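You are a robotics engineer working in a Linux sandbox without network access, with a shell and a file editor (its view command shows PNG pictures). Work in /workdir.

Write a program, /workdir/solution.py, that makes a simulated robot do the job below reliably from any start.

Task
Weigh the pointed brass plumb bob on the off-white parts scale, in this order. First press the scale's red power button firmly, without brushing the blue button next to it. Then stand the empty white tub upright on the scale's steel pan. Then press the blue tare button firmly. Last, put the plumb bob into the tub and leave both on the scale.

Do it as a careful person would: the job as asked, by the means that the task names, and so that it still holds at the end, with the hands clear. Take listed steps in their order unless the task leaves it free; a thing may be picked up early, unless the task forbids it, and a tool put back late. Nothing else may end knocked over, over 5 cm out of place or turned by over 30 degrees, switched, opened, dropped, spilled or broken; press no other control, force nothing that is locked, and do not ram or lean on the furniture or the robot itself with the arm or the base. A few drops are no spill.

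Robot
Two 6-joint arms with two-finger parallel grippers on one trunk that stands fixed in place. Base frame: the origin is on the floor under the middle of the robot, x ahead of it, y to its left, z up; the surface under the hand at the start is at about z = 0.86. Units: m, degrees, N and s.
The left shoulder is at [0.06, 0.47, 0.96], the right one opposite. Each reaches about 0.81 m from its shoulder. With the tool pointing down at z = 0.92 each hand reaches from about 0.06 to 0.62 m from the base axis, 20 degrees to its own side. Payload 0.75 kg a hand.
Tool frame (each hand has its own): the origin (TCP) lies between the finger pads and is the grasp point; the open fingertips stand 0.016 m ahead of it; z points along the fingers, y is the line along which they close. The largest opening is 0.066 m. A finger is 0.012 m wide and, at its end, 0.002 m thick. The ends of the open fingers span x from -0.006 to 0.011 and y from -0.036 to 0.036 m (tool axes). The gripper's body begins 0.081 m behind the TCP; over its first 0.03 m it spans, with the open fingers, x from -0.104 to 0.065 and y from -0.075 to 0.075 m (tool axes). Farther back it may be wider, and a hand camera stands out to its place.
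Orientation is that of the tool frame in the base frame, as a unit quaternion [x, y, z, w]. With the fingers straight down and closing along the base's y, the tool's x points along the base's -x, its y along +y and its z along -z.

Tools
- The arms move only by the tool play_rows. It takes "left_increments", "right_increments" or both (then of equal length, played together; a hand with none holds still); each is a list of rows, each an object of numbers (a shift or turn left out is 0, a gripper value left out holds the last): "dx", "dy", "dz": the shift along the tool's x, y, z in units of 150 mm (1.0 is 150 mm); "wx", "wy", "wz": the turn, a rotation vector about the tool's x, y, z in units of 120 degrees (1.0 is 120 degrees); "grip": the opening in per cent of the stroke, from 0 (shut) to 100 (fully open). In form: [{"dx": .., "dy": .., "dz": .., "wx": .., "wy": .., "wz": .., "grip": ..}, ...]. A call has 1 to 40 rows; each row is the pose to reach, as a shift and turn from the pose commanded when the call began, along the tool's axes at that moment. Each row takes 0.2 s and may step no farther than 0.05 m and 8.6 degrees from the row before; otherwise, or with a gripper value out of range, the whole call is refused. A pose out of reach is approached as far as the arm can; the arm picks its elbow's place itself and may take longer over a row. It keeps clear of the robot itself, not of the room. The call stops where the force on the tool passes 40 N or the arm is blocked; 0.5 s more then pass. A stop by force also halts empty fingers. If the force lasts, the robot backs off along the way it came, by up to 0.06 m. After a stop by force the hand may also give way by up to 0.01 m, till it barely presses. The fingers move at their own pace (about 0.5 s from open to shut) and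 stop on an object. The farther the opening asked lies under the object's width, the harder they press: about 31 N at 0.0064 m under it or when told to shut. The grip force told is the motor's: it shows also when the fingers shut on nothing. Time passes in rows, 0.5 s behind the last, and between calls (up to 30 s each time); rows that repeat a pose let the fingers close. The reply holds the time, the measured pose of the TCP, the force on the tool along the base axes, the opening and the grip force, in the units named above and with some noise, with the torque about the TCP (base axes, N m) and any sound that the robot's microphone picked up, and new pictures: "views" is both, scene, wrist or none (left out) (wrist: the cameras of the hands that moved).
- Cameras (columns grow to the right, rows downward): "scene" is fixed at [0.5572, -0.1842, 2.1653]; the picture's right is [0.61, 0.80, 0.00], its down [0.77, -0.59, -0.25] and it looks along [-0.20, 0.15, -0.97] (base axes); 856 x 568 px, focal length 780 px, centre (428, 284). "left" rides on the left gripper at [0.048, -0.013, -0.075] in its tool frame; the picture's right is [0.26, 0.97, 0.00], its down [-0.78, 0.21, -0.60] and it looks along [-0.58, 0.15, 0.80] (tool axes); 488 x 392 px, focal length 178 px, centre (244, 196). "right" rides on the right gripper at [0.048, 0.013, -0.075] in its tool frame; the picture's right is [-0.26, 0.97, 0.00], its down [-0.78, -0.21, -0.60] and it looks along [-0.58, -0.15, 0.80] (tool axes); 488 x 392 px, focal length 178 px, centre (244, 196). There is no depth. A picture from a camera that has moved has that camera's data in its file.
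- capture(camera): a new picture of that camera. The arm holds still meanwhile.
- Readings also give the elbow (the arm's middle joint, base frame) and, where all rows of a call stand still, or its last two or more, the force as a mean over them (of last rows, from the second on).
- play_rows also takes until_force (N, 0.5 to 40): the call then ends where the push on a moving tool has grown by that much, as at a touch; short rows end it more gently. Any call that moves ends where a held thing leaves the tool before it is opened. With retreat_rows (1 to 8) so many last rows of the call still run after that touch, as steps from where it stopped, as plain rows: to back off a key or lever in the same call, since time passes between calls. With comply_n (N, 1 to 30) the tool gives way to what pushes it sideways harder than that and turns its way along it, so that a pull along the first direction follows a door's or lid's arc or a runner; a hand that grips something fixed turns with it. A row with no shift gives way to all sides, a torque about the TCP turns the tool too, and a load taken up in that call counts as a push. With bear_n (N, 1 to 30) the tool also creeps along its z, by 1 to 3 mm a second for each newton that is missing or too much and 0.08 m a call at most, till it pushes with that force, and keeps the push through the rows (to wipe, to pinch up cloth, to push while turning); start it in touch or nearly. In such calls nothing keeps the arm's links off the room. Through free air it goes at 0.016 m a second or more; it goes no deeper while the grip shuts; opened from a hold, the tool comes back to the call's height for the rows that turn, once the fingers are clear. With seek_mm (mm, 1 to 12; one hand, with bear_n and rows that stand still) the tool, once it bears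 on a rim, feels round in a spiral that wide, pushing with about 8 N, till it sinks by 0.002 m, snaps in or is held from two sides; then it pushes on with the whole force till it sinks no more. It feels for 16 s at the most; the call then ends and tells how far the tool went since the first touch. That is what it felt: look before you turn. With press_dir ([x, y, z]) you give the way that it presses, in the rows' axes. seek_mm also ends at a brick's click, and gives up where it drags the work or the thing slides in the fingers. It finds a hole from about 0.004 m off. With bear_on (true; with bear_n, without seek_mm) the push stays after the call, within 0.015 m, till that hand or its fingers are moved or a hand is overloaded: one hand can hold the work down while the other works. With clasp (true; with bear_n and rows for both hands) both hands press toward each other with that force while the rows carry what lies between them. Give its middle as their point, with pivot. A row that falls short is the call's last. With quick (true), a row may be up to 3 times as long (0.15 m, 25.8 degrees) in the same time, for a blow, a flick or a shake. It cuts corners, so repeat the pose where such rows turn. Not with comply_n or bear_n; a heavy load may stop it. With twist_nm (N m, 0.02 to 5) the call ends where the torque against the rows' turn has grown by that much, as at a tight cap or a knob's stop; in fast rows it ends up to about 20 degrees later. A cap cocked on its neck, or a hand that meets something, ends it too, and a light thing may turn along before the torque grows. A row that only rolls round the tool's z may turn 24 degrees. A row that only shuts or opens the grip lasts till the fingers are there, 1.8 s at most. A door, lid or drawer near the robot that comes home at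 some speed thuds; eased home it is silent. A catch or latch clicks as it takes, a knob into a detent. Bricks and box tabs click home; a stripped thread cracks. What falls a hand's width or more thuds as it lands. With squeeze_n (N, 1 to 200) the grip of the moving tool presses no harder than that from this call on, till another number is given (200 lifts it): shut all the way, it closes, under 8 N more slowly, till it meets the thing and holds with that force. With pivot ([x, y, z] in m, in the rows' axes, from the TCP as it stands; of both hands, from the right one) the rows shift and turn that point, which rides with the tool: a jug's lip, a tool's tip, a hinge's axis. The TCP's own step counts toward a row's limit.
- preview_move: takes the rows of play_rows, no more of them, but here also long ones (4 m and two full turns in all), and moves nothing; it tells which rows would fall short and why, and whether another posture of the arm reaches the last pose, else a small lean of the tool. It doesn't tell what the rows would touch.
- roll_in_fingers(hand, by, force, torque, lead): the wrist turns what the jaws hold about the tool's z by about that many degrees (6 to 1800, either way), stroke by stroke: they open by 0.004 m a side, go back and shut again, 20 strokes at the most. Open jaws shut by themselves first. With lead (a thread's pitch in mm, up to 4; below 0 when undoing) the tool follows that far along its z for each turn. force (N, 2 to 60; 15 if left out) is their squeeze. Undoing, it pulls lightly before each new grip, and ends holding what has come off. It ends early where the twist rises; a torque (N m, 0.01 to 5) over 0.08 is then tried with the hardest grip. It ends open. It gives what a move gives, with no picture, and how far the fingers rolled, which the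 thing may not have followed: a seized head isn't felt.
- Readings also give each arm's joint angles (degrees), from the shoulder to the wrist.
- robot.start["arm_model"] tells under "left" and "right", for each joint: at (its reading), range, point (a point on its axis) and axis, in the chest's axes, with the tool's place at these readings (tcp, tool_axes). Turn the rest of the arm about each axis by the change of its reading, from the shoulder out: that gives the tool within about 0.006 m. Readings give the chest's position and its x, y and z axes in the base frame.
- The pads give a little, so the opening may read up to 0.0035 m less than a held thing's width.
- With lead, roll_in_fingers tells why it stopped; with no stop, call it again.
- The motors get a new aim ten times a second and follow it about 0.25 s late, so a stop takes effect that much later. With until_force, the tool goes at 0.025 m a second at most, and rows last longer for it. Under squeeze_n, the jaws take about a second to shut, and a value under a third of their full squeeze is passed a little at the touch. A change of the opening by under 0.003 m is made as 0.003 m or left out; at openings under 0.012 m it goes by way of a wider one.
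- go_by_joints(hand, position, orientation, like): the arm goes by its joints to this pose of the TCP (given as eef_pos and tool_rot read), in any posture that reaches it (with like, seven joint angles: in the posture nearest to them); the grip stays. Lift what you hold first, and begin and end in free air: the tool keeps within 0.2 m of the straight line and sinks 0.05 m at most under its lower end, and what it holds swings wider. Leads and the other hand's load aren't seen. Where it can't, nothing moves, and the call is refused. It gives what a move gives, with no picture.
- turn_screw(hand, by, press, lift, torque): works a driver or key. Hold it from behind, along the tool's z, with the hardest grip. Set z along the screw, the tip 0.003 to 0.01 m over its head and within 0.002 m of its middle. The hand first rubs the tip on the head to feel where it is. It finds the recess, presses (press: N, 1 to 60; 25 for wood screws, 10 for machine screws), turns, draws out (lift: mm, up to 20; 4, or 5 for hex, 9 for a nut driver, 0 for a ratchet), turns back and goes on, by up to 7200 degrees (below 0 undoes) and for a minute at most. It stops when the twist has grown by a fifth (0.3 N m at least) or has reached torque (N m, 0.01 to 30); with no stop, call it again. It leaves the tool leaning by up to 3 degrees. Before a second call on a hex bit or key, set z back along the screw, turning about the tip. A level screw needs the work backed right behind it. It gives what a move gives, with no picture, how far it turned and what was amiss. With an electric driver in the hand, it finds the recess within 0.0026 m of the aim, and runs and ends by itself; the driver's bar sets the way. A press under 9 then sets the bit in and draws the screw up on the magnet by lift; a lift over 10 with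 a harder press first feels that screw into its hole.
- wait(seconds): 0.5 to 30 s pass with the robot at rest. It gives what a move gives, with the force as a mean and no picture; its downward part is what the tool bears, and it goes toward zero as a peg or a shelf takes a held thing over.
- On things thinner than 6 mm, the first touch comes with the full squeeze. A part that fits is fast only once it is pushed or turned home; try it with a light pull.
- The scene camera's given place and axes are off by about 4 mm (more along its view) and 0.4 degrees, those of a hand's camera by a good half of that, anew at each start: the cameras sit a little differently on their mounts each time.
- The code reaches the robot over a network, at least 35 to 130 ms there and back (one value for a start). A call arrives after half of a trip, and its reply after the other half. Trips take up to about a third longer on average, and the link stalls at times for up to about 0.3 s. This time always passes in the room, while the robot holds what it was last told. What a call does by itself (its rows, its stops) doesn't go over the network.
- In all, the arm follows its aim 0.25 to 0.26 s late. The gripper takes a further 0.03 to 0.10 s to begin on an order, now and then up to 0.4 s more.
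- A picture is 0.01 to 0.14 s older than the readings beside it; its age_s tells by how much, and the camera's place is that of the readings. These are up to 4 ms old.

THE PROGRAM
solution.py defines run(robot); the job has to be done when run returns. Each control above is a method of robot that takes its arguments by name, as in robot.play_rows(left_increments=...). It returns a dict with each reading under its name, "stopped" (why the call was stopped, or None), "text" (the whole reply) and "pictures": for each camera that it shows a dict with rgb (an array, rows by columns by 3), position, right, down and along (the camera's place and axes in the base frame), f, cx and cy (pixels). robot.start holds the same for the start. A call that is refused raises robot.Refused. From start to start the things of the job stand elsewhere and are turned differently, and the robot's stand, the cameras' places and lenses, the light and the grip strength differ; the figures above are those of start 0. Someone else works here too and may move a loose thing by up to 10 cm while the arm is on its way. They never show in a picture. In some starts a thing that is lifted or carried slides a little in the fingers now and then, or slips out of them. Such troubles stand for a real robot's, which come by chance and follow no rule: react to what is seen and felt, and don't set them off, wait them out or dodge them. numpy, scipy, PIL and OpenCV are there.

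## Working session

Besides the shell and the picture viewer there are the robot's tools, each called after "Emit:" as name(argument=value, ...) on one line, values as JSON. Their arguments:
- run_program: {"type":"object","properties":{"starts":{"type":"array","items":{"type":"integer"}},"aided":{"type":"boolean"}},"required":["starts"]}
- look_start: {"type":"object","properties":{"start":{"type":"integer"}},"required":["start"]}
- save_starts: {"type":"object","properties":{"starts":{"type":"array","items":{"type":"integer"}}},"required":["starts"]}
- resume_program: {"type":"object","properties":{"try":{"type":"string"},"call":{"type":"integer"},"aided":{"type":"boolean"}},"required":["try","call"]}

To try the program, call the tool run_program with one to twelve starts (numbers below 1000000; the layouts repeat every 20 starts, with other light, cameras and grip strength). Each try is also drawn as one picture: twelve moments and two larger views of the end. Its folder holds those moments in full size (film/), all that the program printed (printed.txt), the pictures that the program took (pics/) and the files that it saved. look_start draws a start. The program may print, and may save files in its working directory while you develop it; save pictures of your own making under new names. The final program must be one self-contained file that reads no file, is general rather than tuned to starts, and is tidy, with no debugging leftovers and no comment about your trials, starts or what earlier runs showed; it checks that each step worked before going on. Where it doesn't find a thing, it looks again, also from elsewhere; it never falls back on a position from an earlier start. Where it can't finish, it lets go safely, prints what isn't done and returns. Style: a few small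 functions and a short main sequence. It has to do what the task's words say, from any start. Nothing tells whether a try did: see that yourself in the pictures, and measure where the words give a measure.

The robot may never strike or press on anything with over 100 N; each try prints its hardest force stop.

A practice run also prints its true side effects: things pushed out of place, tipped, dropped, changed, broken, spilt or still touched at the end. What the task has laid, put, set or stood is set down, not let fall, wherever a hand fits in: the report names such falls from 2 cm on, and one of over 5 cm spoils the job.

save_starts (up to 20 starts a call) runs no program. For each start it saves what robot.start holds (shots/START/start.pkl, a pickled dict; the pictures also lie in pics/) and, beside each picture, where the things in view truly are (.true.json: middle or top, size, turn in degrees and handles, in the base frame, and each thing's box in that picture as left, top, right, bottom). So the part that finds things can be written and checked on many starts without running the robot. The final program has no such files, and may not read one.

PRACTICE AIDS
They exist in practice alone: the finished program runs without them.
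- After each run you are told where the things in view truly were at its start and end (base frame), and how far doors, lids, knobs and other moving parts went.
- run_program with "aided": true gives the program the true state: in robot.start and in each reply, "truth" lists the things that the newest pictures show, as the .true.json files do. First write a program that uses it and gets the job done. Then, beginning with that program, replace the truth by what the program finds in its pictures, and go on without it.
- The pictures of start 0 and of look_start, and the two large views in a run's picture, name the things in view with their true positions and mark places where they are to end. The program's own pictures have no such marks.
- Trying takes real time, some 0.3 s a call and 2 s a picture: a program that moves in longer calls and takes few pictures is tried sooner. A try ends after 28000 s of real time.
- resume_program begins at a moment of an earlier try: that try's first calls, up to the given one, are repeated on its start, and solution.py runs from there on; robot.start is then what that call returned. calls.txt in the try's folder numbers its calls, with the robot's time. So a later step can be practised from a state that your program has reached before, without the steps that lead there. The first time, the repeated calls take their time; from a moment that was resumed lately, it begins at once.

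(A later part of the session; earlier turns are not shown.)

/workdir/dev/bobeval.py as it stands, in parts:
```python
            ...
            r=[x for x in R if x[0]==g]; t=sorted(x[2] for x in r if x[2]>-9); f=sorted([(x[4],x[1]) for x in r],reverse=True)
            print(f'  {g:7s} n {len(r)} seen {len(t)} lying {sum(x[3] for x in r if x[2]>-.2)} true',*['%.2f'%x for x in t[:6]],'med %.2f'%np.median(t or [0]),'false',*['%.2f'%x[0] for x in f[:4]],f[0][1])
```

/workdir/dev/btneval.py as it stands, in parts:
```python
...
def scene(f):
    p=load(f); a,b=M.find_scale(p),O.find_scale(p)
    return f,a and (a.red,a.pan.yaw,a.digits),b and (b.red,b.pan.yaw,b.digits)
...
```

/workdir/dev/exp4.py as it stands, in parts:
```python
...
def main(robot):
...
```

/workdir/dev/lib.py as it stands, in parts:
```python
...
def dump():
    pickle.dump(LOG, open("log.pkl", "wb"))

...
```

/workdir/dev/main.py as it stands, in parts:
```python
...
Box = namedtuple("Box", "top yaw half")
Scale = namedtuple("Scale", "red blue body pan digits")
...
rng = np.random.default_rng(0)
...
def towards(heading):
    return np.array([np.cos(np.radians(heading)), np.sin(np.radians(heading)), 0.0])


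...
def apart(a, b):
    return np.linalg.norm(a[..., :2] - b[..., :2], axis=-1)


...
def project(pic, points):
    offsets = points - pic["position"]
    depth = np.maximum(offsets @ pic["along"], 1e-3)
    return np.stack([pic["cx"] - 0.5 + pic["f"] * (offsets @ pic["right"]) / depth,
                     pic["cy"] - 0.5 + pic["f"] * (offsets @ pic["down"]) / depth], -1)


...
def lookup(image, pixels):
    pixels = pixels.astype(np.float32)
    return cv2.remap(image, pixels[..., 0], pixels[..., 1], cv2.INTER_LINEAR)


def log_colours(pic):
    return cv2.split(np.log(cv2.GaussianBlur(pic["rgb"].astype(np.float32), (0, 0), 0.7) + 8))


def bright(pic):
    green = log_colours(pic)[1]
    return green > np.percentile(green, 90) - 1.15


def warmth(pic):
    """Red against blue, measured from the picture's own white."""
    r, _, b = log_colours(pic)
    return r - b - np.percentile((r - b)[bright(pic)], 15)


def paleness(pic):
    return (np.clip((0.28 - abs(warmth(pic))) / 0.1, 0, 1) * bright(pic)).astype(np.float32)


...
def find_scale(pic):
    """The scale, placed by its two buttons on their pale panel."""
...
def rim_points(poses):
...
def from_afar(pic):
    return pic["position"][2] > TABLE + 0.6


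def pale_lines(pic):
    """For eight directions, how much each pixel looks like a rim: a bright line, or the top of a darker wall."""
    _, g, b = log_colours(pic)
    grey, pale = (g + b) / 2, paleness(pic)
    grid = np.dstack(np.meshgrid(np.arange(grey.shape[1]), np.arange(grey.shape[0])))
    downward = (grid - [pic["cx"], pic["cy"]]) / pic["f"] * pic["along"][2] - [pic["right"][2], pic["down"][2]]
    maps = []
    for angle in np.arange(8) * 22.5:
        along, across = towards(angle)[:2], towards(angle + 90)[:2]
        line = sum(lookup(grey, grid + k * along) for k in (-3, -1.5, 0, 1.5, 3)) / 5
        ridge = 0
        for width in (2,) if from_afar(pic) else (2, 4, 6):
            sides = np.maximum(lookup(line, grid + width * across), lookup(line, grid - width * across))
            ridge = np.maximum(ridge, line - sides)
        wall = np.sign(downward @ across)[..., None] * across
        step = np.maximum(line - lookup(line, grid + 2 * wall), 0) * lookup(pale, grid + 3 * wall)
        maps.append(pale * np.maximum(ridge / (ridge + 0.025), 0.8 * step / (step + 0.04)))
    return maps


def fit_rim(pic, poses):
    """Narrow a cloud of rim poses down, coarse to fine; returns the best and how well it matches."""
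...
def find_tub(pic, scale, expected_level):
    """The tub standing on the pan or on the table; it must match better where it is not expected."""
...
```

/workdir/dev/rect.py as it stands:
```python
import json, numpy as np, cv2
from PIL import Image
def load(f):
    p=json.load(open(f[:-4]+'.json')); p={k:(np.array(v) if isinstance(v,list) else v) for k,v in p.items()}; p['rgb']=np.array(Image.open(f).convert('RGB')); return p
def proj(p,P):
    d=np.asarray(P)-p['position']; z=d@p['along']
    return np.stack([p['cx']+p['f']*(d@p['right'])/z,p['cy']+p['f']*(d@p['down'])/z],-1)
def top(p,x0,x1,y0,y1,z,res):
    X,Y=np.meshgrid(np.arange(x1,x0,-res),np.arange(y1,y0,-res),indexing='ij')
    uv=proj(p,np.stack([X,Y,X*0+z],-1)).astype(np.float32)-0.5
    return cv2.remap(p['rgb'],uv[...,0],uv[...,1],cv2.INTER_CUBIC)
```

View /workdir/pics/v.png

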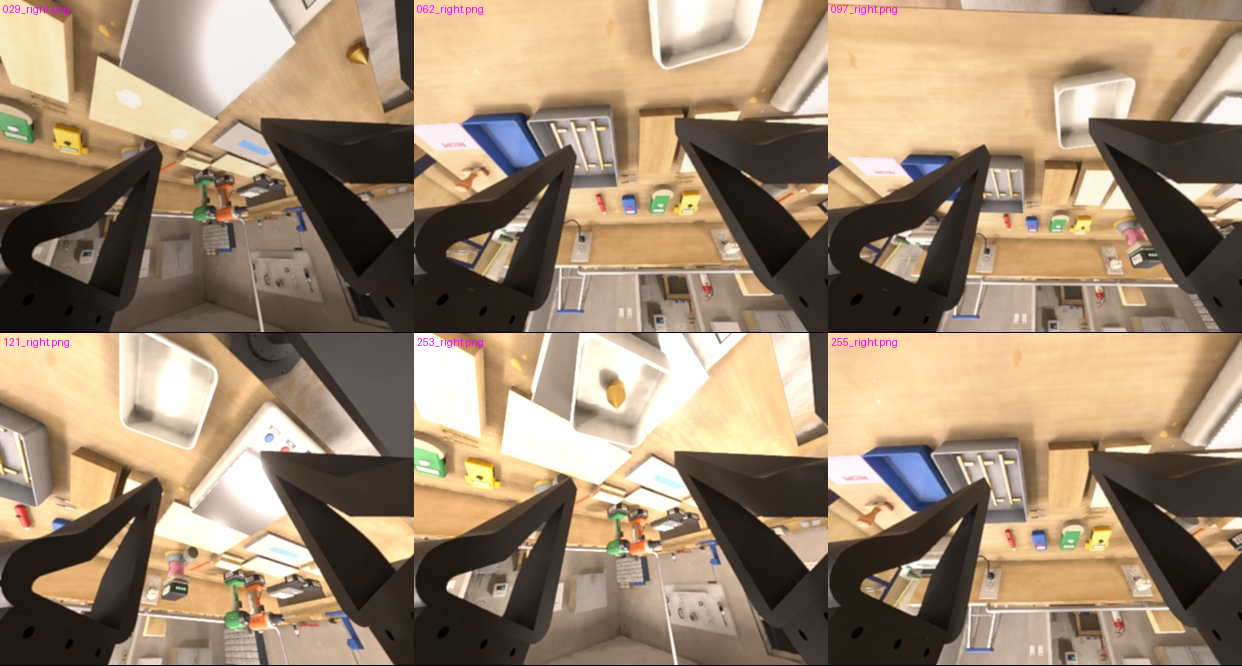

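```bash
cd /workdir && cat dev/tubset.py; echo ------; cat dev/overset.py; echo -----; cat dev/cast.py; nproc; ls runs | wc -l; cat > dev/t.py <<'E'
import sys; sys.path.insert(0,'dev')
import numpy as np, cv2
from rect import load
import main as M
rows=[]
for n in ('024','152'):
    pic=load(f'runs/026_start406/pics/{n}_scene.png')
    L=np.max(M.pale_lines(pic),0); w=M.warmth(pic)
    c=lambda a:a[180:520,210:540]
    g=lambda a:np.dstack([np.clip(a*255,0,255)]*3).astype(np.uint8)
    rows.append(np.hstack([c(pic['rgb'][...,::-1]),c(g(w/0.6)),c(g(M.paleness(pic))),c(g(L))]))
    print(pic['rgb'][260,300],pic['rgb'][230,270],pic['rgb'][260,335],pic['rgb'][200,300], w[260,335], w[230,270], w[200,300])
cv2.imwrite('pics/v.png',np.vstack(rows))
E
python3 dev/t.py
```

```text
"""Collects labelled tub pictures: (group, name, pic, scale, true rim pose or None, level searched)."""
import sys,pickle,glob,json,re; sys.path.insert(0,'dev')
import main as M, numpy as np
from rect import load
def true_scale(T,shift=0):
    pan=np.array(T['scale']['top'])+shift
    return M.Scale(None,None,M.Box(pan+[-.035,0,-.019],0,(.14,.11)),M.Box(pan,0,(.095,.1)),0)
def pose(t): return np.r_[np.array(t['centre'])+[0,0,.03],t['yaw'],0,0]
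S=[]
for d in sorted(glob.glob('runs/00[56]*')):
    for r in pickle.load(open(d+'/log.pkl','rb')):
        T=r['truth']; g={'scene_start':'scene_table','scene_end':'scene_pan','tub140':'near140','tub70':'near70','overtub':'over'}.get(r['tag'])
        if g: S.append((g,d[9:],r['pic'],true_scale(T),pose(T['weighing tub'])))
END={41:(.429,.099,-166),43:(.388,.056,-3),44:(.391,0,175),45:(.434,.053,-94),46:(.432,-.003,-167),47:(.384,.049,5),49:(.528,-.004,28),50:(.427,.049,-175),53:(.389,.048,85),56:(.377,.151,-67),40:(.439,.049,-91)}
def layout(s):
    T={}
    for f in glob.glob(f'shots/{s%20}/pics/*.true.json')+glob.glob(f'shots/{s%20+20}/pics/*.true.json'):
        for t in json.load(open(f))['things']: T[t['name']]=t
    return T
for s,(x,y,a) in END.items():
    T=layout(s); d=f'runs/010_start{s}/pics/'; p=np.array([x,y,.984,a,0,0]); sc=sorted(glob.glob(d+'*scene.png'))
    S.append(('scene_table',f'start{s}',load(sc[1]),true_scale(T),pose(T['weighing tub'])))
    S.append(('scene_pan',f'start{s}',load(sc[-1] if s!=56 else sc[6]),true_scale(T),p))
    for f in sorted(glob.glob(d+'*left.png'))[1:]:
        pic=load(f); h=pic['position']
        if s!=56 and 1.08<h[2]<1.15 and M.apart(h,p)<.13: S.append(('over',f'start{s}/'+f[-12:-9],pic,true_scale(T),p))
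        elif h[2]>1.15 and s in (41,56) and sum(x[0]=='survey_pan' and x[1].startswith(f'start{s}') for x in S)<3: S.append(('survey_pan',f'start{s}/'+f[-12:-9],pic,true_scale(T),p))
for s in list(range(100,120)):
    T=layout(s)
    for side in ('right','left'): S.append(('survey_'+side,f'shot{s}',load(f'shots/{s}/pics/000_{side}.png'),true_scale(T),pose(T['weighing tub'])))
pickle.dump(S,open('dev/tubset.pkl','wb'))
import collections; print(collections.Counter(x[0] for x in S))
------
"""Over-tub pictures, labelled with where the hand should have gone (from where the bob ended in the tub)."""
import sys,glob,re,pickle; sys.path.insert(0,'dev')
import numpy as np, main as M
from rect import load
vec=lambda l:np.array([float(x) for x in re.findall(r'-?\d+\.\d*',l.split('[')[1].split(']')[0])])
S=[]
for d in sorted(sum([glob.glob(f'runs/{a}_*') for a in sys.argv[1:]],[])):
    L=open(d+'/out.txt').read().replace('_drop<','').splitlines()
    if 'Done' not in open(d+'/printed.txt').read() or d.endswith('start48') or 'DROP bob' in open(d+'/printed.txt').read(): continue
    k=max(i for i,l in enumerate(L) if ' l release<' in l)
    rims=[vec(l) for l in L[:k] if 'fit_rim' in l]; used=rims[-1]
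    before=[vec(l) for i,l in enumerate(L[:k]) if 'fit_rim' in l and 'close_in' not in L[i-1] and vec(l)[2]>.96][-1]
    sc=load(sorted(glob.glob(d+'/pics/*scene.png'))[-1]); before[:3]=M.on_level(sc,M.project(sc,before[:3]),.984); before[4:]=0
    b=[l for l in L if 'best_bob' in l][-1]
    if 'lying=False' not in b: continue
    bob=M.on_level(sc,M.project(sc,vec(b)[:3]),.936)
    want=used[:2]-(bob-before[:3])[:2]
    for f in sorted(glob.glob(d+'/pics/*left.png'))[1:]:
        p=load(f)
        if p['position'][2]>1.08 and M.apart(p['position'],before)<.12 and p['rgb'][190:215,235:255,0].mean()-p['rgb'][190:215,235:255,2].mean()>25: S.append((f[5:-9].replace('/pics',''),p,before,want))
print(len(S),len({s[0][:-4] for s in S})); pickle.dump(S,open('dev/overset.pkl','wb'))
-----
import sys,glob,json,pickle; sys.path.insert(0,'dev')
import numpy as np
import main as M
from rect import load
np.set_printoptions(precision=2,suppress=True,linewidth=200)
def tubcol(p,pose):
    r,g,b=M.log_colours(p)
    px=M.project(p,M.rim_points(pose[None]))[0]; c=px.mean(0)
    q=np.array([c+(px-c)*k for k in (0.2,0.4,0.6,0.8)])
    G=M.lookup(g,q); ok=G>4.3
    if ok.mean()<0.5: return None
    return np.median(M.lookup(r-b,q)[ok]),np.median(M.lookup(g-b,q)[ok]),np.median(G[ok])
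def cands(p):
    r,g,b=M.log_colours(p)
    X,Y=np.mgrid[0.24:0.6:0.005,-0.6:0.6:0.005]; q=M.project(p,np.dstack([X,Y,0*X+M.TABLE]))
    G=M.lookup(g,q); ok=G>4.3; d=M.lookup(r-b,q)[ok]
    a=(r-b)[g>4.3]
    return [*np.percentile(d,[5,15,50,75,90]),*np.percentile(a,[5,15,50,75])]
D=[]
for f in sorted(glob.glob('shots/*/pics/000_*.png')):
    s=f.split('/')[1]; T={}
    for j in glob.glob(f'shots/{s}/pics/*.true.json'):
        for t in json.load(open(j))['things']: T[t['name']]=t
    if 'weighing tub' not in T or 'left' in f: continue
    t=T['weighing tub']; p=load(f); c=tubcol(p,np.r_[np.array(t['centre'])+[0,0,.03],t['yaw'],0,0])
    if c: D.append((f[-9:-4]+s,c,cands(p)))
for g,n,p,sc,pose in pickle.load(open('dev/tubset.pkl','rb')):
    if g.startswith(('near','over','scene')):
        c=tubcol(p,pose)
        if c: D.append((g+n,c,cands(p)))
p=load('runs/013_start48/pics/073_right.png'); D.append(('right48',tubcol(p,np.array([.46,-.253,.92,70,0,0])),cands(p)))
pickle.dump(D,open('dev/cast.pkl','wb'))
for grp in ('right','scene','near','over'):
    A=np.array([[*c,*k] for n,c,k in D if n.startswith(grp)])
    print(grp,len(A),'tub r-b pct',np.percentile(A[:,0],[0,5,25,50,75,95,100]))
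    for i,n in enumerate('b5 b15 b50 b75 b90 a5 a15 a50 a75'.split()): d=A[:,3+i]-A[:,0]; print('   ',n,np.percentile(d,[0,5,50,95,100]),round(d.std(),3))
print(D[-1])
2
129
[255 254 255] [253 247 218] [253 230 202] [223 176 125] 0.19069242 0.114511006 0.5244336
[253 224 168] [255 230 172] [255 215 159] [231 184 131] 0.43153757 0.3504495 0.51500934
```

View /workdir/pics/v.png

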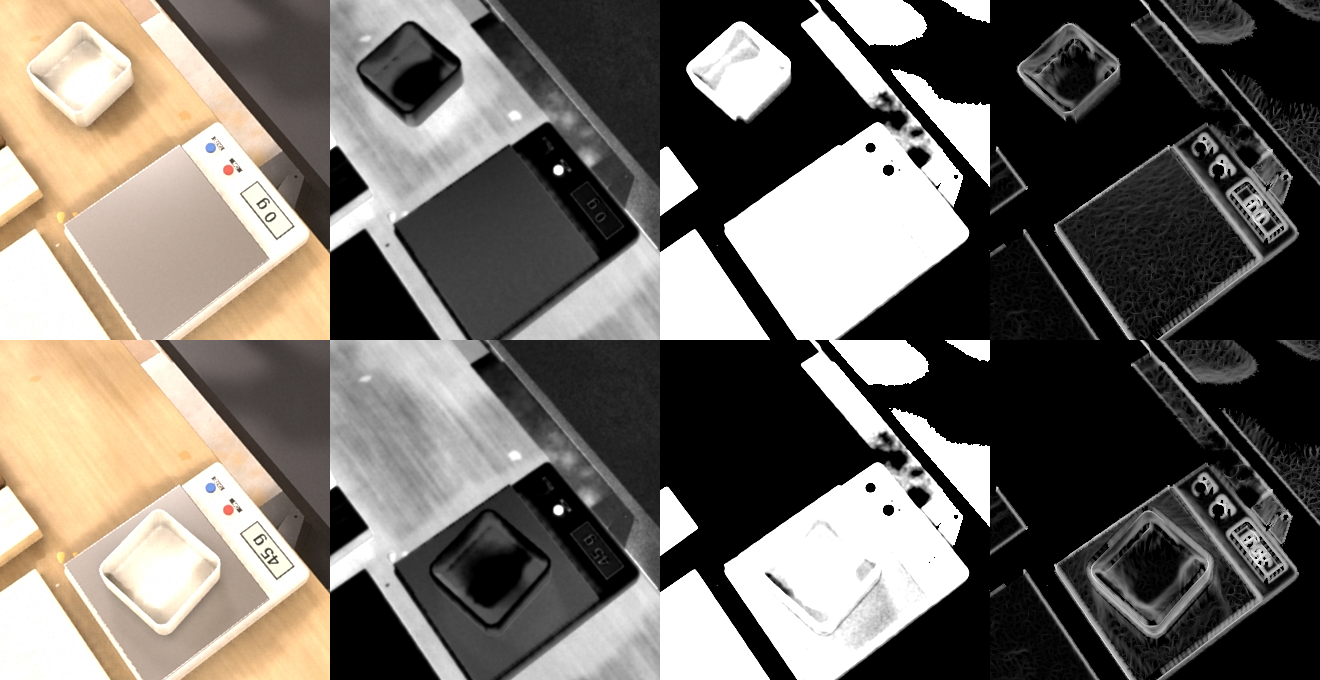

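Emit:
save_starts(starts=[1000,1001,1002,1003,1004,1005,1006,1007,1008,1009,1010,1011,1012,1013,1014,1015,1016,1017,1018,1019])

```text
shots/1000: start.pkl, pics/000_scene.true.json, pics/000_right.true.json, pics/000_left.true.json
shots/1001: start.pkl, pics/000_scene.true.json, pics/000_right.true.json, pics/000_left.true.json
shots/1002: start.pkl, pics/000_scene.true.json, pics/000_right.true.json, pics/000_left.true.json
shots/1003: start.pkl, pics/000_scene.true.json, pics/000_right.true.json, pics/000_left.true.json
shots/1004: start.pkl, pics/000_scene.true.json, pics/000_right.true.json, pics/000_left.true.json
shots/1005: start.pkl, pics/000_scene.true.json, pics/000_right.true.json, pics/000_left.true.json
shots/1006: start.pkl, pics/000_scene.true.json, pics/000_right.true.json, pics/000_left.true.json
shots/1007: start.pkl, pics/000_scene.true.json, pics/000_right.true.json, pics/000_left.true.json
shots/1008: start.pkl, pics/000_scene.true.json, pics/000_right.true.json, pics/000_left.true.json
shots/1009: start.pkl, pics/000_scene.true.json, pics/000_right.true.json, pics/000_left.true.json
shots/1010: start.pkl, pics/000_scene.true.json, pics/000_right.true.json, pics/000_left.true.json
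shots/1011: start.pkl, pics/000_scene.true.json, pics/000_right.true.json, pics/000_left.true.json
shots/1012: start.pkl, pics/000_scene.true.json, pics/000_right.true.json, pics/000_left.true.json
shots/1013: start.pkl, pics/000_scene.true.json, pics/000_right.true.json, pics/000_left.true.json
shots/1014: start.pkl, pics/000_scene.true.json, pics/000_right.true.json, pics/000_left.true.json
shots/1015: start.pkl, pics/000_scene.true.json, pics/000_right.true.json, pics/000_left.true.json
shots/1016: start.pkl, pics/000_scene.true.json, pics/000_right.true.json, pics/000_left.true.json
shots/1017: start.pkl, pics/000_scene.true.json, pics/000_right.true.json, pics/000_left.true.json
shots/1018: start.pkl, pics/000_scene.true.json, pics/000_right.true.json, pics/000_left.true.json
shots/1019: start.pkl, pics/000_scene.true.json, pics/000_right.true.json, pics/000_left.true.json
```

```bash
cd /workdir && cat > dev/sceneset.py <<'E'
"""Scene pictures of all runs: tub on the table (labelled by layout) and on the pan (labelled by the best pan fit)."""
import sys,pickle,glob,json; sys.path.insert(0,'dev')
import main_v5 as M, numpy as np, cv2
from rect import load
from multiprocessing import Pool
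cv2.setNumThreads(1)
def layout(s):
    T={}
    for f in glob.glob(f'shots/{s%20}/pics/*.true.json')+glob.glob(f'shots/{s%20+20}/pics/*.true.json')+glob.glob(f'shots/{s%20+100}/pics/*.true.json'):
        for t in json.load(open(f))['things']: T[t['name']]=t
    return T
def one(d):
    s=int(d.split('start')[1]); T=layout(s); t=T['weighing tub']; out=[]; got=set()
    for f in sorted(glob.glob(d+'/pics/*scene.png'))[1:]:
        pic=load(f); sc=M.find_scale(pic)
        if not sc: continue
        if sc.digits==1 and not got: g='table'; p=np.r_[np.array(t['centre'])+[0,0,.03],t['yaw'],0,0]
        elif sc.digits in (2,3) and ('pan','','bob')[sc.digits-2+(sc.digits==3)] not in got:
            g='pan' if sc.digits==2 else 'bob'
            c=np.r_[sc.pan.top[:2],.984,45,0,0]
            p,m=M.fit_rim(pic,c+M.rng.uniform(-1,1,(20000,6))*[.025,.025,0,45,0,0])
        else: continue
        got.add(g); out.append((g,f,tuple(sc),p))
    return out
if __name__=='__main__':
    D={int(d.split('start')[1]):d for d in sorted(glob.glob('runs/0[12]*')) if not d.startswith('runs/024')}
    with Pool(2) as P: S=sum(P.map(one,list(D.values())),[])
    S=[(g,f,tuple(tuple(x) if isinstance(x,M.Box) else x for x in sc),p) for g,f,sc,p in S]
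    pickle.dump(S,open('dev/sceneset.pkl','wb'))
    import collections; print(collections.Counter(x[0] for x in S))
E
time python3 dev/sceneset.py; cat > dev/t.py <<'E'
import sys,pickle; sys.path.insert(0,'dev')
import numpy as np, cv2
from rect import load
import main as M
S=pickle.load(open('dev/sceneset.pkl','rb'))
for G,name in (('table','v'),('pan','v2')):
    T=[]
    for g,f,sc,p in S:
        if g!=G: continue
        pic=load(f); u,v=M.project(pic,p[:3]); im=cv2.getRectSubPix(pic['rgb'],(128,128),(float(u),float(v)))
        for q in M.project(pic,M.rim_points(p[None]))[0][::4]: cv2.circle(im,(int(q[0]-u+64),int(q[1]-v+64)),1,(255,0,0),-1)
        T.append(cv2.putText(im,f.split('start')[1].split('/')[0],(2,12),0,0.45,(0,0,255)))
    T+=[T[0]*0]*(-len(T)%12)
    cv2.imwrite(f'pics/{name}.png',np.vstack([np.hstack(T[i:i+12]) for i in range(0,len(T),12)])[...,::-1])
E
python3 dev/t.py
```

```text
Counter({'table': 91, 'pan': 91, 'bob': 89})
real	1m46.412s
user	3m23.013s
sys	0m4.688s
```

View /workdir/pics/v.png

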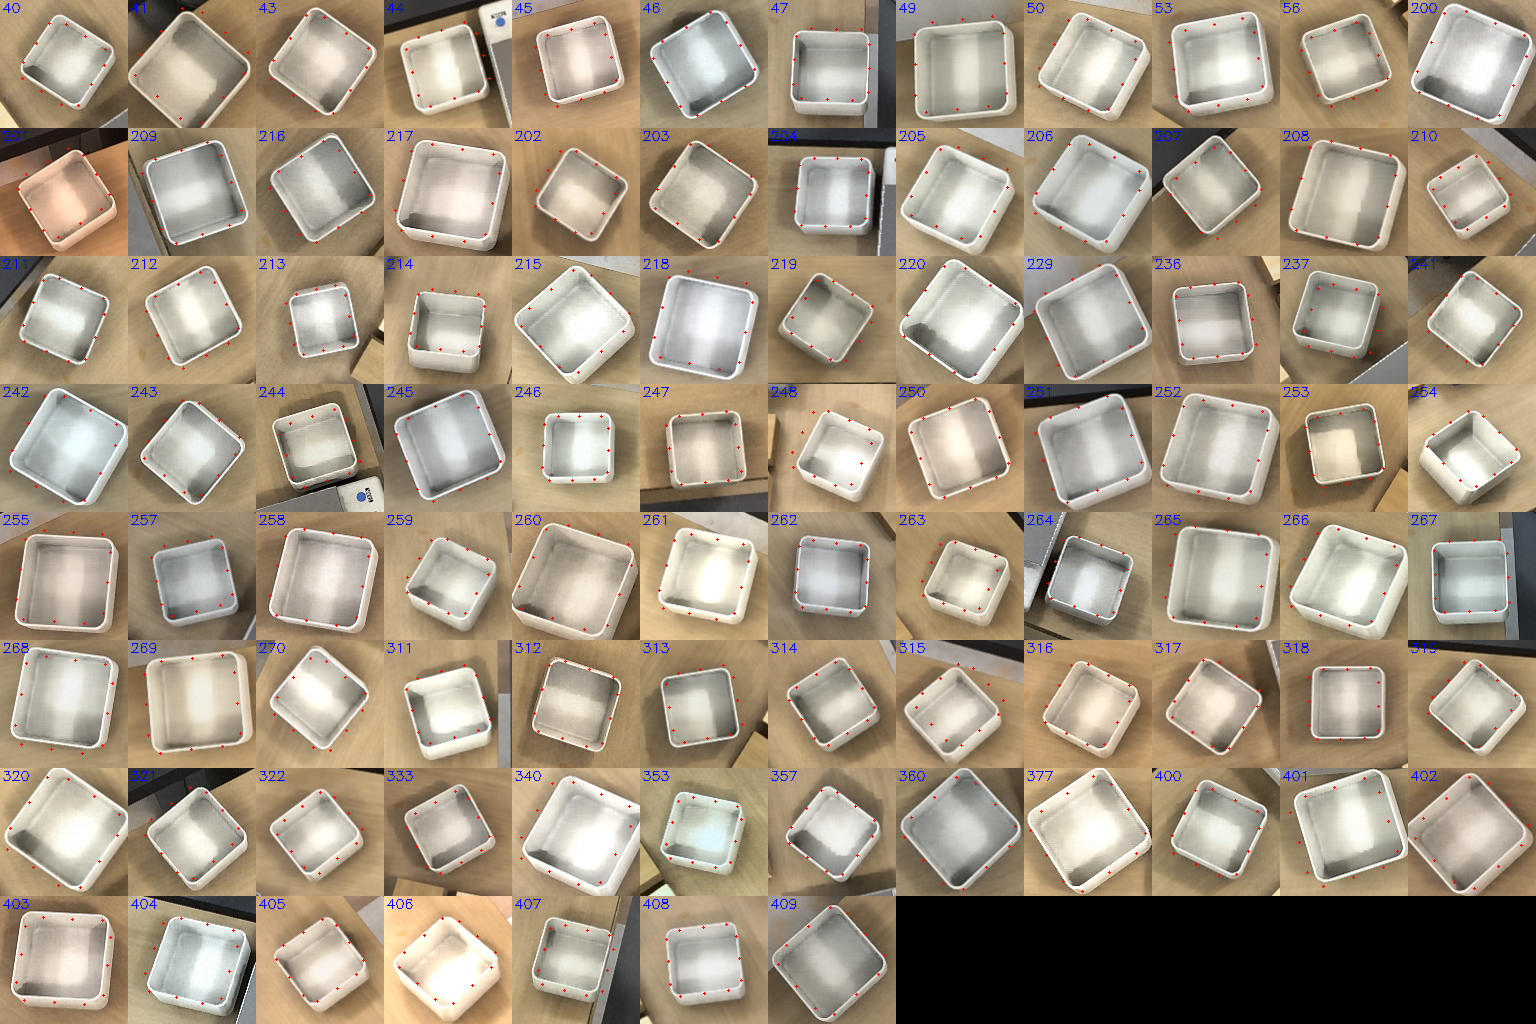

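View /workdir/pics/v2.png

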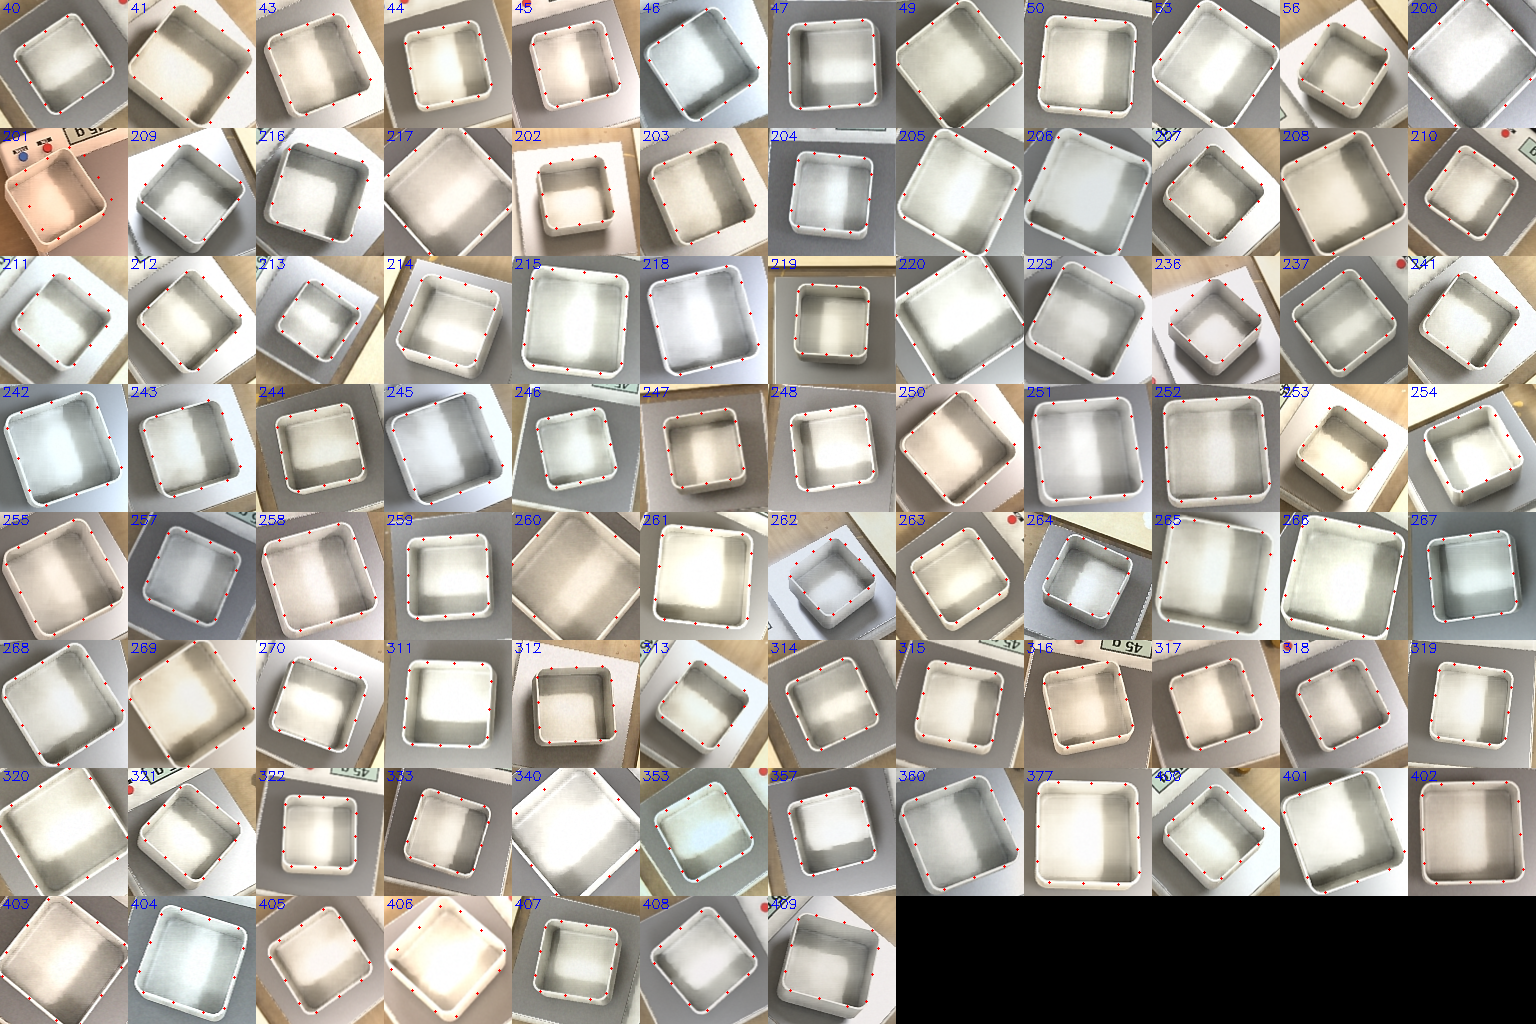

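```bash
cd /workdir && cat > dev/t.py <<'E'
import sys,pickle; sys.path.insert(0,'dev')
import numpy as np, cv2
from rect import load
import main as M
S=pickle.load(open('dev/sceneset.pkl','rb'))
rows=[]
for g,f,sc,p in S:
    if g=='pan' and ('start201' in f or 'start340' in f):
        pic=load(f); L=np.max(M.pale_lines(pic),0); w=M.warmth(pic)
        G=lambda a:np.dstack([np.clip(a*255,0,255)]*3).astype(np.uint8)
        rows.append(cv2.resize(np.hstack([pic['rgb'][...,::-1],G(M.paleness(pic)),G(L)]),None,fx=.6,fy=.6,interpolation=cv2.INTER_AREA))
cv2.imwrite('pics/v.png',np.vstack(rows))
E
python3 dev/t.py
```

```text
(no output)
```

View /workdir/pics/v.png

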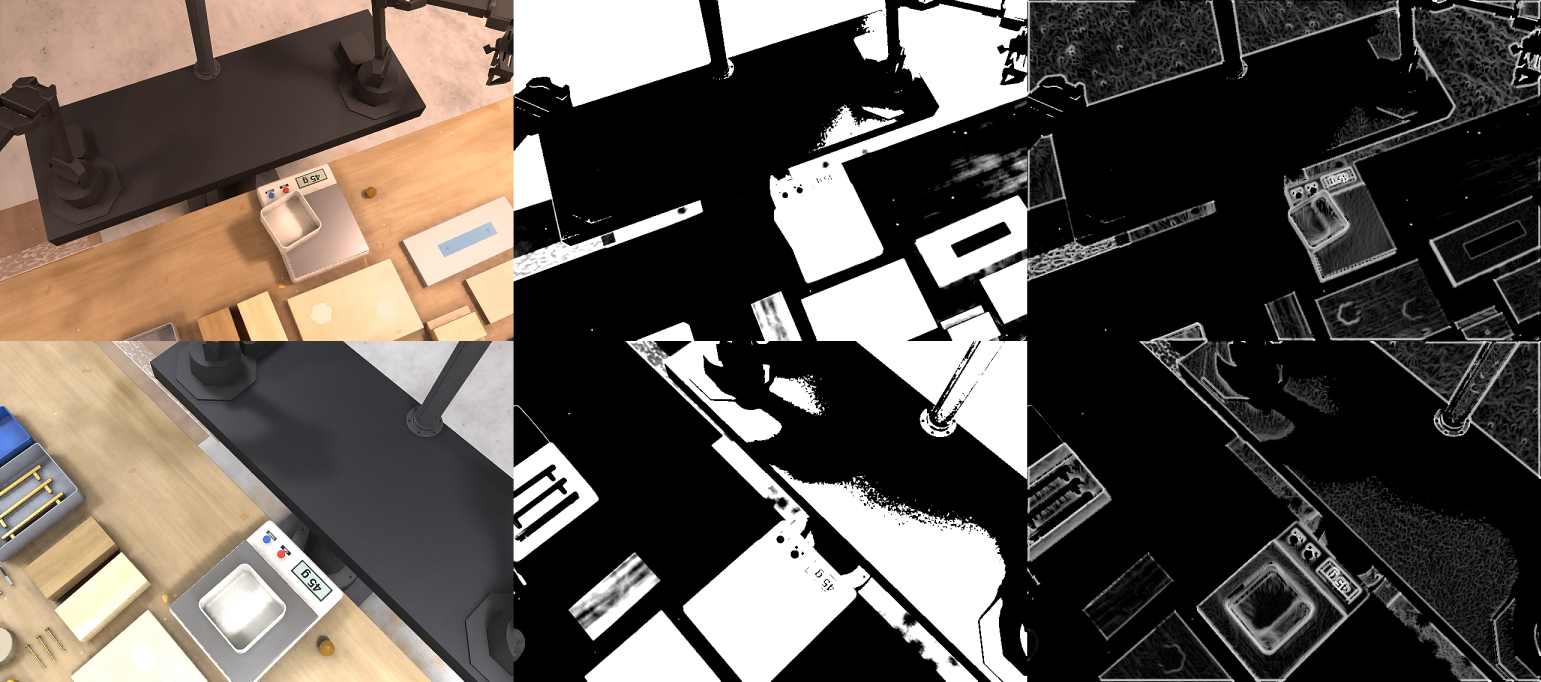

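```bash
cd /workdir && cat > dev/sceneeval.py <<'E'
import sys,pickle,importlib.util; sys.path.insert(0,'dev')
import numpy as np, cv2
from rect import load
from multiprocessing import Pool
cv2.setNumThreads(1)
S=[x for x in pickle.load(open('dev/sceneset.pkl','rb')) if 'start201' not in x[1]]
def module(path,*subs):
    src=open(path).read()
    for a,b in subs:
        assert a in src,a
        src=src.replace(a,b)
    import types; m=types.ModuleType('m'); exec(src,m.__dict__); return m
def expose(M,pic,target,cast):
    if not target: return pic
    X,Y=np.mgrid[0.27:0.45:0.01,-0.4:0.4:0.01]
    g=np.median(M.lookup(pic['rgb'][...,1].astype(np.float32),M.project(pic,np.dstack([X,Y,0*X+.86]))))
    return dict(pic,rgb=np.clip(pic['rgb']*(target/g)*np.array([1+cast,1,1-cast]),0,255).astype(np.uint8))
def one(a):
    i,target,cast=a; g,f,sc,p=S[i]; pic=expose(M,load(f),target,cast)
    sc=M.Scale(sc[0],sc[1],M.Box(*sc[2]),M.Box(*sc[3]),sc[4])
    out=[]; f0=M.fit_rim; pl=M.pale_lines; L=pl(pic); M.pale_lines=lambda _:L
    def fr(a,b): r=f0(a,b); out.append(r); return r
    M.fit_rim=fr; M.find_tub(pic,sc,0); M.fit_rim=f0; M.pale_lines=pl
    ok=lambda q:M.apart(q,p)<.02 and abs((q[3]-p[3]+45)%90-45)<9 and abs(q[2]-p[2])<.025
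    s=M.find_scale(pic)
    return (g if g=='table' else 'pan',target),f.split('start')[1].split('/')[0],max([m for q,m in out if ok(q)],default=0),max([m for q,m in out if not ok(q)],default=0),(s.digits if s else 'X'),sc.digits
def report(m,every=6,targets=((0,0),(205,.04)),verbose=False):
    global M; M=m
    idx=[i for i,x in enumerate(S) if x[0]!='bob' and (int(x[1].split('start')[1].split('/')[0])%every==406%every)]
    with Pool(2) as P: R=P.map(one,[(i,*t) for t in targets for i in idx],1)
    for g in sorted({r[0] for r in R}):
        Q=[r for r in R if r[0]==g]
        t=sorted((r[2],r[1]) for r in Q); f=sorted(((r[3],r[1]) for r in Q),reverse=True)
        print(f'  {str(g):16s} n {len(Q)} true',*['%.2f(%s)'%x for x in t[:5]],'med %.2f'%np.median([x[0] for x in t]),'false',*['%.2f(%s)'%x for x in f[:3]],'digits wrong',[(r[1],r[4]) for r in Q if r[4]!=r[5]],flush=True)
E
cat > dev/t.py <<'E'
import sys; sys.path.insert(0,'dev')
from sceneeval import *
old="maps.append(pale * np.maximum(ridge / (ridge + 0.025), 0.8 * step / (step + 0.04)))"
print('v5'); report(module('dev/main.py'))
print('edge'); report(module('dev/main.py',(old,"edge = np.maximum(line - lookup(line, grid - 2 * wall), 0) * from_afar(pic)\n        maps.append(pale * np.max([ridge / (ridge + 0.025), 0.8 * step / (step + 0.04), 0.8 * edge / (edge + 0.08)], 0))")))
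E
time python3 dev/t.py
```

```text
v5
  ('pan', 0)       n 15 true 0.47(406) 0.56(340) 0.62(262) 0.68(202) 0.75(214) med 0.78 false 0.51(214) 0.51(322) 0.51(316) digits wrong []
  ('pan', 205)     n 15 true 0.00(202) 0.46(406) 0.50(340) 0.53(208) 0.57(262) med 0.61 false 0.57(40) 0.52(244) 0.51(316) digits wrong []
  ('table', 0)     n 15 true 0.00(406) 0.61(340) 0.77(214) 0.78(322) 0.80(208) med 0.83 false 0.45(268) 0.44(406) 0.42(40) digits wrong []
  ('table', 205)   n 15 true 0.00(214) 0.00(316) 0.00(340) 0.00(406) 0.47(322) med 0.66 false 0.60(214) 0.45(316) 0.44(268) digits wrong []
edge
  ('pan', 0)       n 15 true 0.59(406) 0.65(262) 0.71(202) 0.74(340) 0.75(214) med 0.79 false 0.54(316) 0.54(214) 0.53(322) digits wrong []
  ('pan', 205)     n 15 true 0.00(202) 0.58(262) 0.58(406) 0.59(214) 0.60(400) med 0.68 false 0.61(40) 0.59(214) 0.57(220) digits wrong []
  ('table', 0)     n 15 true 0.57(406) 0.71(340) 0.79(322) 0.80(214) 0.82(220) med 0.84 false 0.45(268) 0.44(40) 0.44(322) digits wrong []
  ('table', 205)   n 15 true 0.00(214) 0.00(406) 0.55(316) 0.57(340) 0.63(322) med 0.72 false 0.62(214) 0.47(406) 0.45(268) digits wrong []
real	1m45.564s
user	3m20.947s
sys	0m5.350s
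```

```bash
cd /workdir && cat > dev/t.py <<'E'
import sys,glob,json; sys.path.insert(0,'dev')
from sceneeval import *
import sceneset
M=module('dev/main.py')
np.set_printoptions(precision=2,suppress=True,linewidth=200)
ring=np.array([M.towards(a) for a in range(0,360,15)])
def feats(pic,c):
    pale=M.paleness(pic); r,g,b=M.log_colours(pic); br=M.bright(pic).astype(np.float32)
    inner=M.project(pic,c+np.array([.015,.03,.045])[:,None,None]*ring); outer=M.project(pic,c+np.array([.11])[:,None,None]*ring)
    seen=M.lookup(br,inner)>.5
    if seen.mean()<.3: return None
    so=M.lookup(br,outer)>.5
    return [M.lookup(pale,inner)[seen].mean(),(M.lookup(pale,inner)[seen]>0.05).mean(),M.lookup(pale,outer).mean(),np.median(M.lookup(g,inner)[seen])-np.median(M.lookup(g,outer)[so]),np.median(M.lookup(b,inner)[seen])-np.median(M.lookup(b,outer)[so]),np.median(M.lookup(g,inner)[seen])-np.percentile(g,90)]
def show(n,A):
    A=np.array([a for a in A if a is not None]); print(n,len(A))
    for i,k in enumerate('inpale inpale>0 outpale dg db g-p90'.split()): print('    ',k.ljust(9),np.nanpercentile(A[:,i],[0,5,25,50,75,95,100]))
T=[];T2=[];B=[]
for g,f,sc,p in S:
    if g!='table': continue
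    pic=load(f); T.append(feats(pic,p[:3])); T2.append(feats(expose(M,pic,205,.04),p[:3]))
    B.append(feats(pic,np.array([sc[3][0][0]+.18,sc[3][0][1]-.51,.92])))
show('scene tub',T); show('scene tub over',T2); show('scene bin',B)
T=[];B=[]
for d in glob.glob('shots/*'):
    L=sceneset.layout(int(d[6:])); pic=load(d+'/pics/000_right.png')
    T.append(feats(pic,np.array(L['weighing tub']['centre'])+[0,0,.03])); B.append(feats(pic,np.array([L['scale']['top'][0]+.13,L['scale']['top'][1]-.515,.92])))
show('hand tub',T); show('hand bin',B)
d='runs/026_start406/pics/'
for n,c in (('044_right',(.369,-.303)),('097_right',(.369,-.303)),('103_right',(.371,-.303)),('121_right',(.328,-.263)),('062_right',(.558,-.516)),('255_right',(.557,-.516))): print(n,np.array(feats(load(d+n+'.png'),np.r_[c,.92])))
E
python3 dev/t.py 2>&1 | grep -v Warn
```

```text
scene tub 90
     inpale    [0.96 1.   1.   1.   1.   1.   1.  ]
     inpale>0  [0.99 1.   1.   1.   1.   1.   1.  ]
     outpale   [0.   0.   0.   0.   0.17 0.29 0.34]
     dg        [0.14 0.2  0.26 0.3  0.33 0.38 0.41]
     db        [0.3  0.36 0.44 0.5  0.54 0.59 0.63]
     g-p90     [-0.23 -0.18 -0.13 -0.08 -0.02  0.04  0.1 ]
scene tub over 90
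     inpale    [0.79 0.95 0.99 1.   1.   1.   1.  ]
     inpale>0  [0.99 1.   1.   1.   1.   1.   1.  ]
     outpale   [0.   0.   0.   0.   0.15 0.29 0.33]
     dg        [0.04 0.15 0.23 0.27 0.3  0.34 0.41]
     db        [0.29 0.36 0.44 0.5  0.54 0.58 0.63]
     g-p90     [-0.14 -0.1  -0.05 -0.    0.    0.    0.02]
scene bin 56
     inpale    [0.55 0.62 0.67 0.7  0.77 0.85 0.9 ]
     inpale>0  [0.62 0.67 0.71 0.77 0.83 0.91 0.93]
     outpale   [0.09 0.12 0.29 0.45 0.54 0.67 0.72]
     dg        [0.2  0.22 0.27 0.36 0.41 0.56 0.58]
     db        [0.08 0.12 0.25 0.35 0.46 0.55 0.72]
     g-p90     [-0.67 -0.48 -0.39 -0.3  -0.26 -0.2  -0.18]
hand tub 98
     inpale    [0.9  0.95 0.99 1.   1.   1.   1.  ]
     inpale>0  [0.94 0.97 1.   1.   1.   1.   1.  ]
     outpale   [0.   0.   0.   0.04 0.09 0.24 0.38]
     dg        [-0.12  0.03  0.13  0.21  0.28  0.42  0.56]
     db        [0.05 0.18 0.32 0.39 0.47 0.65 0.74]
     g-p90     [-0.39 -0.31 -0.24 -0.17 -0.05  0.02  0.08]
hand bin 25
     inpale    [0.46 0.52 0.62 0.71 0.82 0.84 0.93]
     inpale>0  [0.61 0.61 0.74 0.83 0.88 0.93 0.93]
     outpale   [0.   0.01 0.08 0.12 0.21 0.57 0.58]
     dg        [-0.72 -0.43 -0.24 -0.08  0.21  0.42  0.45]
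     db        [-0.45 -0.39 -0.2  -0.02  0.15  0.28  0.46]
     g-p90     [-0.88 -0.83 -0.8  -0.68 -0.4  -0.23 -0.14]
044_right [ 1.    1.    0.08  0.13  0.3  -0.06]
097_right [ 1.    1.    0.09  0.15  0.32 -0.04]
103_right [1.   1.   0.07 0.18 0.34 0.  ]
121_right [1.   1.   0.03 0.17 0.37 0.02]
062_right [ 0.95  0.98  0.34  0.41  0.36 -0.22]
255_right [ 0.9   0.94  0.34  0.25  0.22 -0.32]
```

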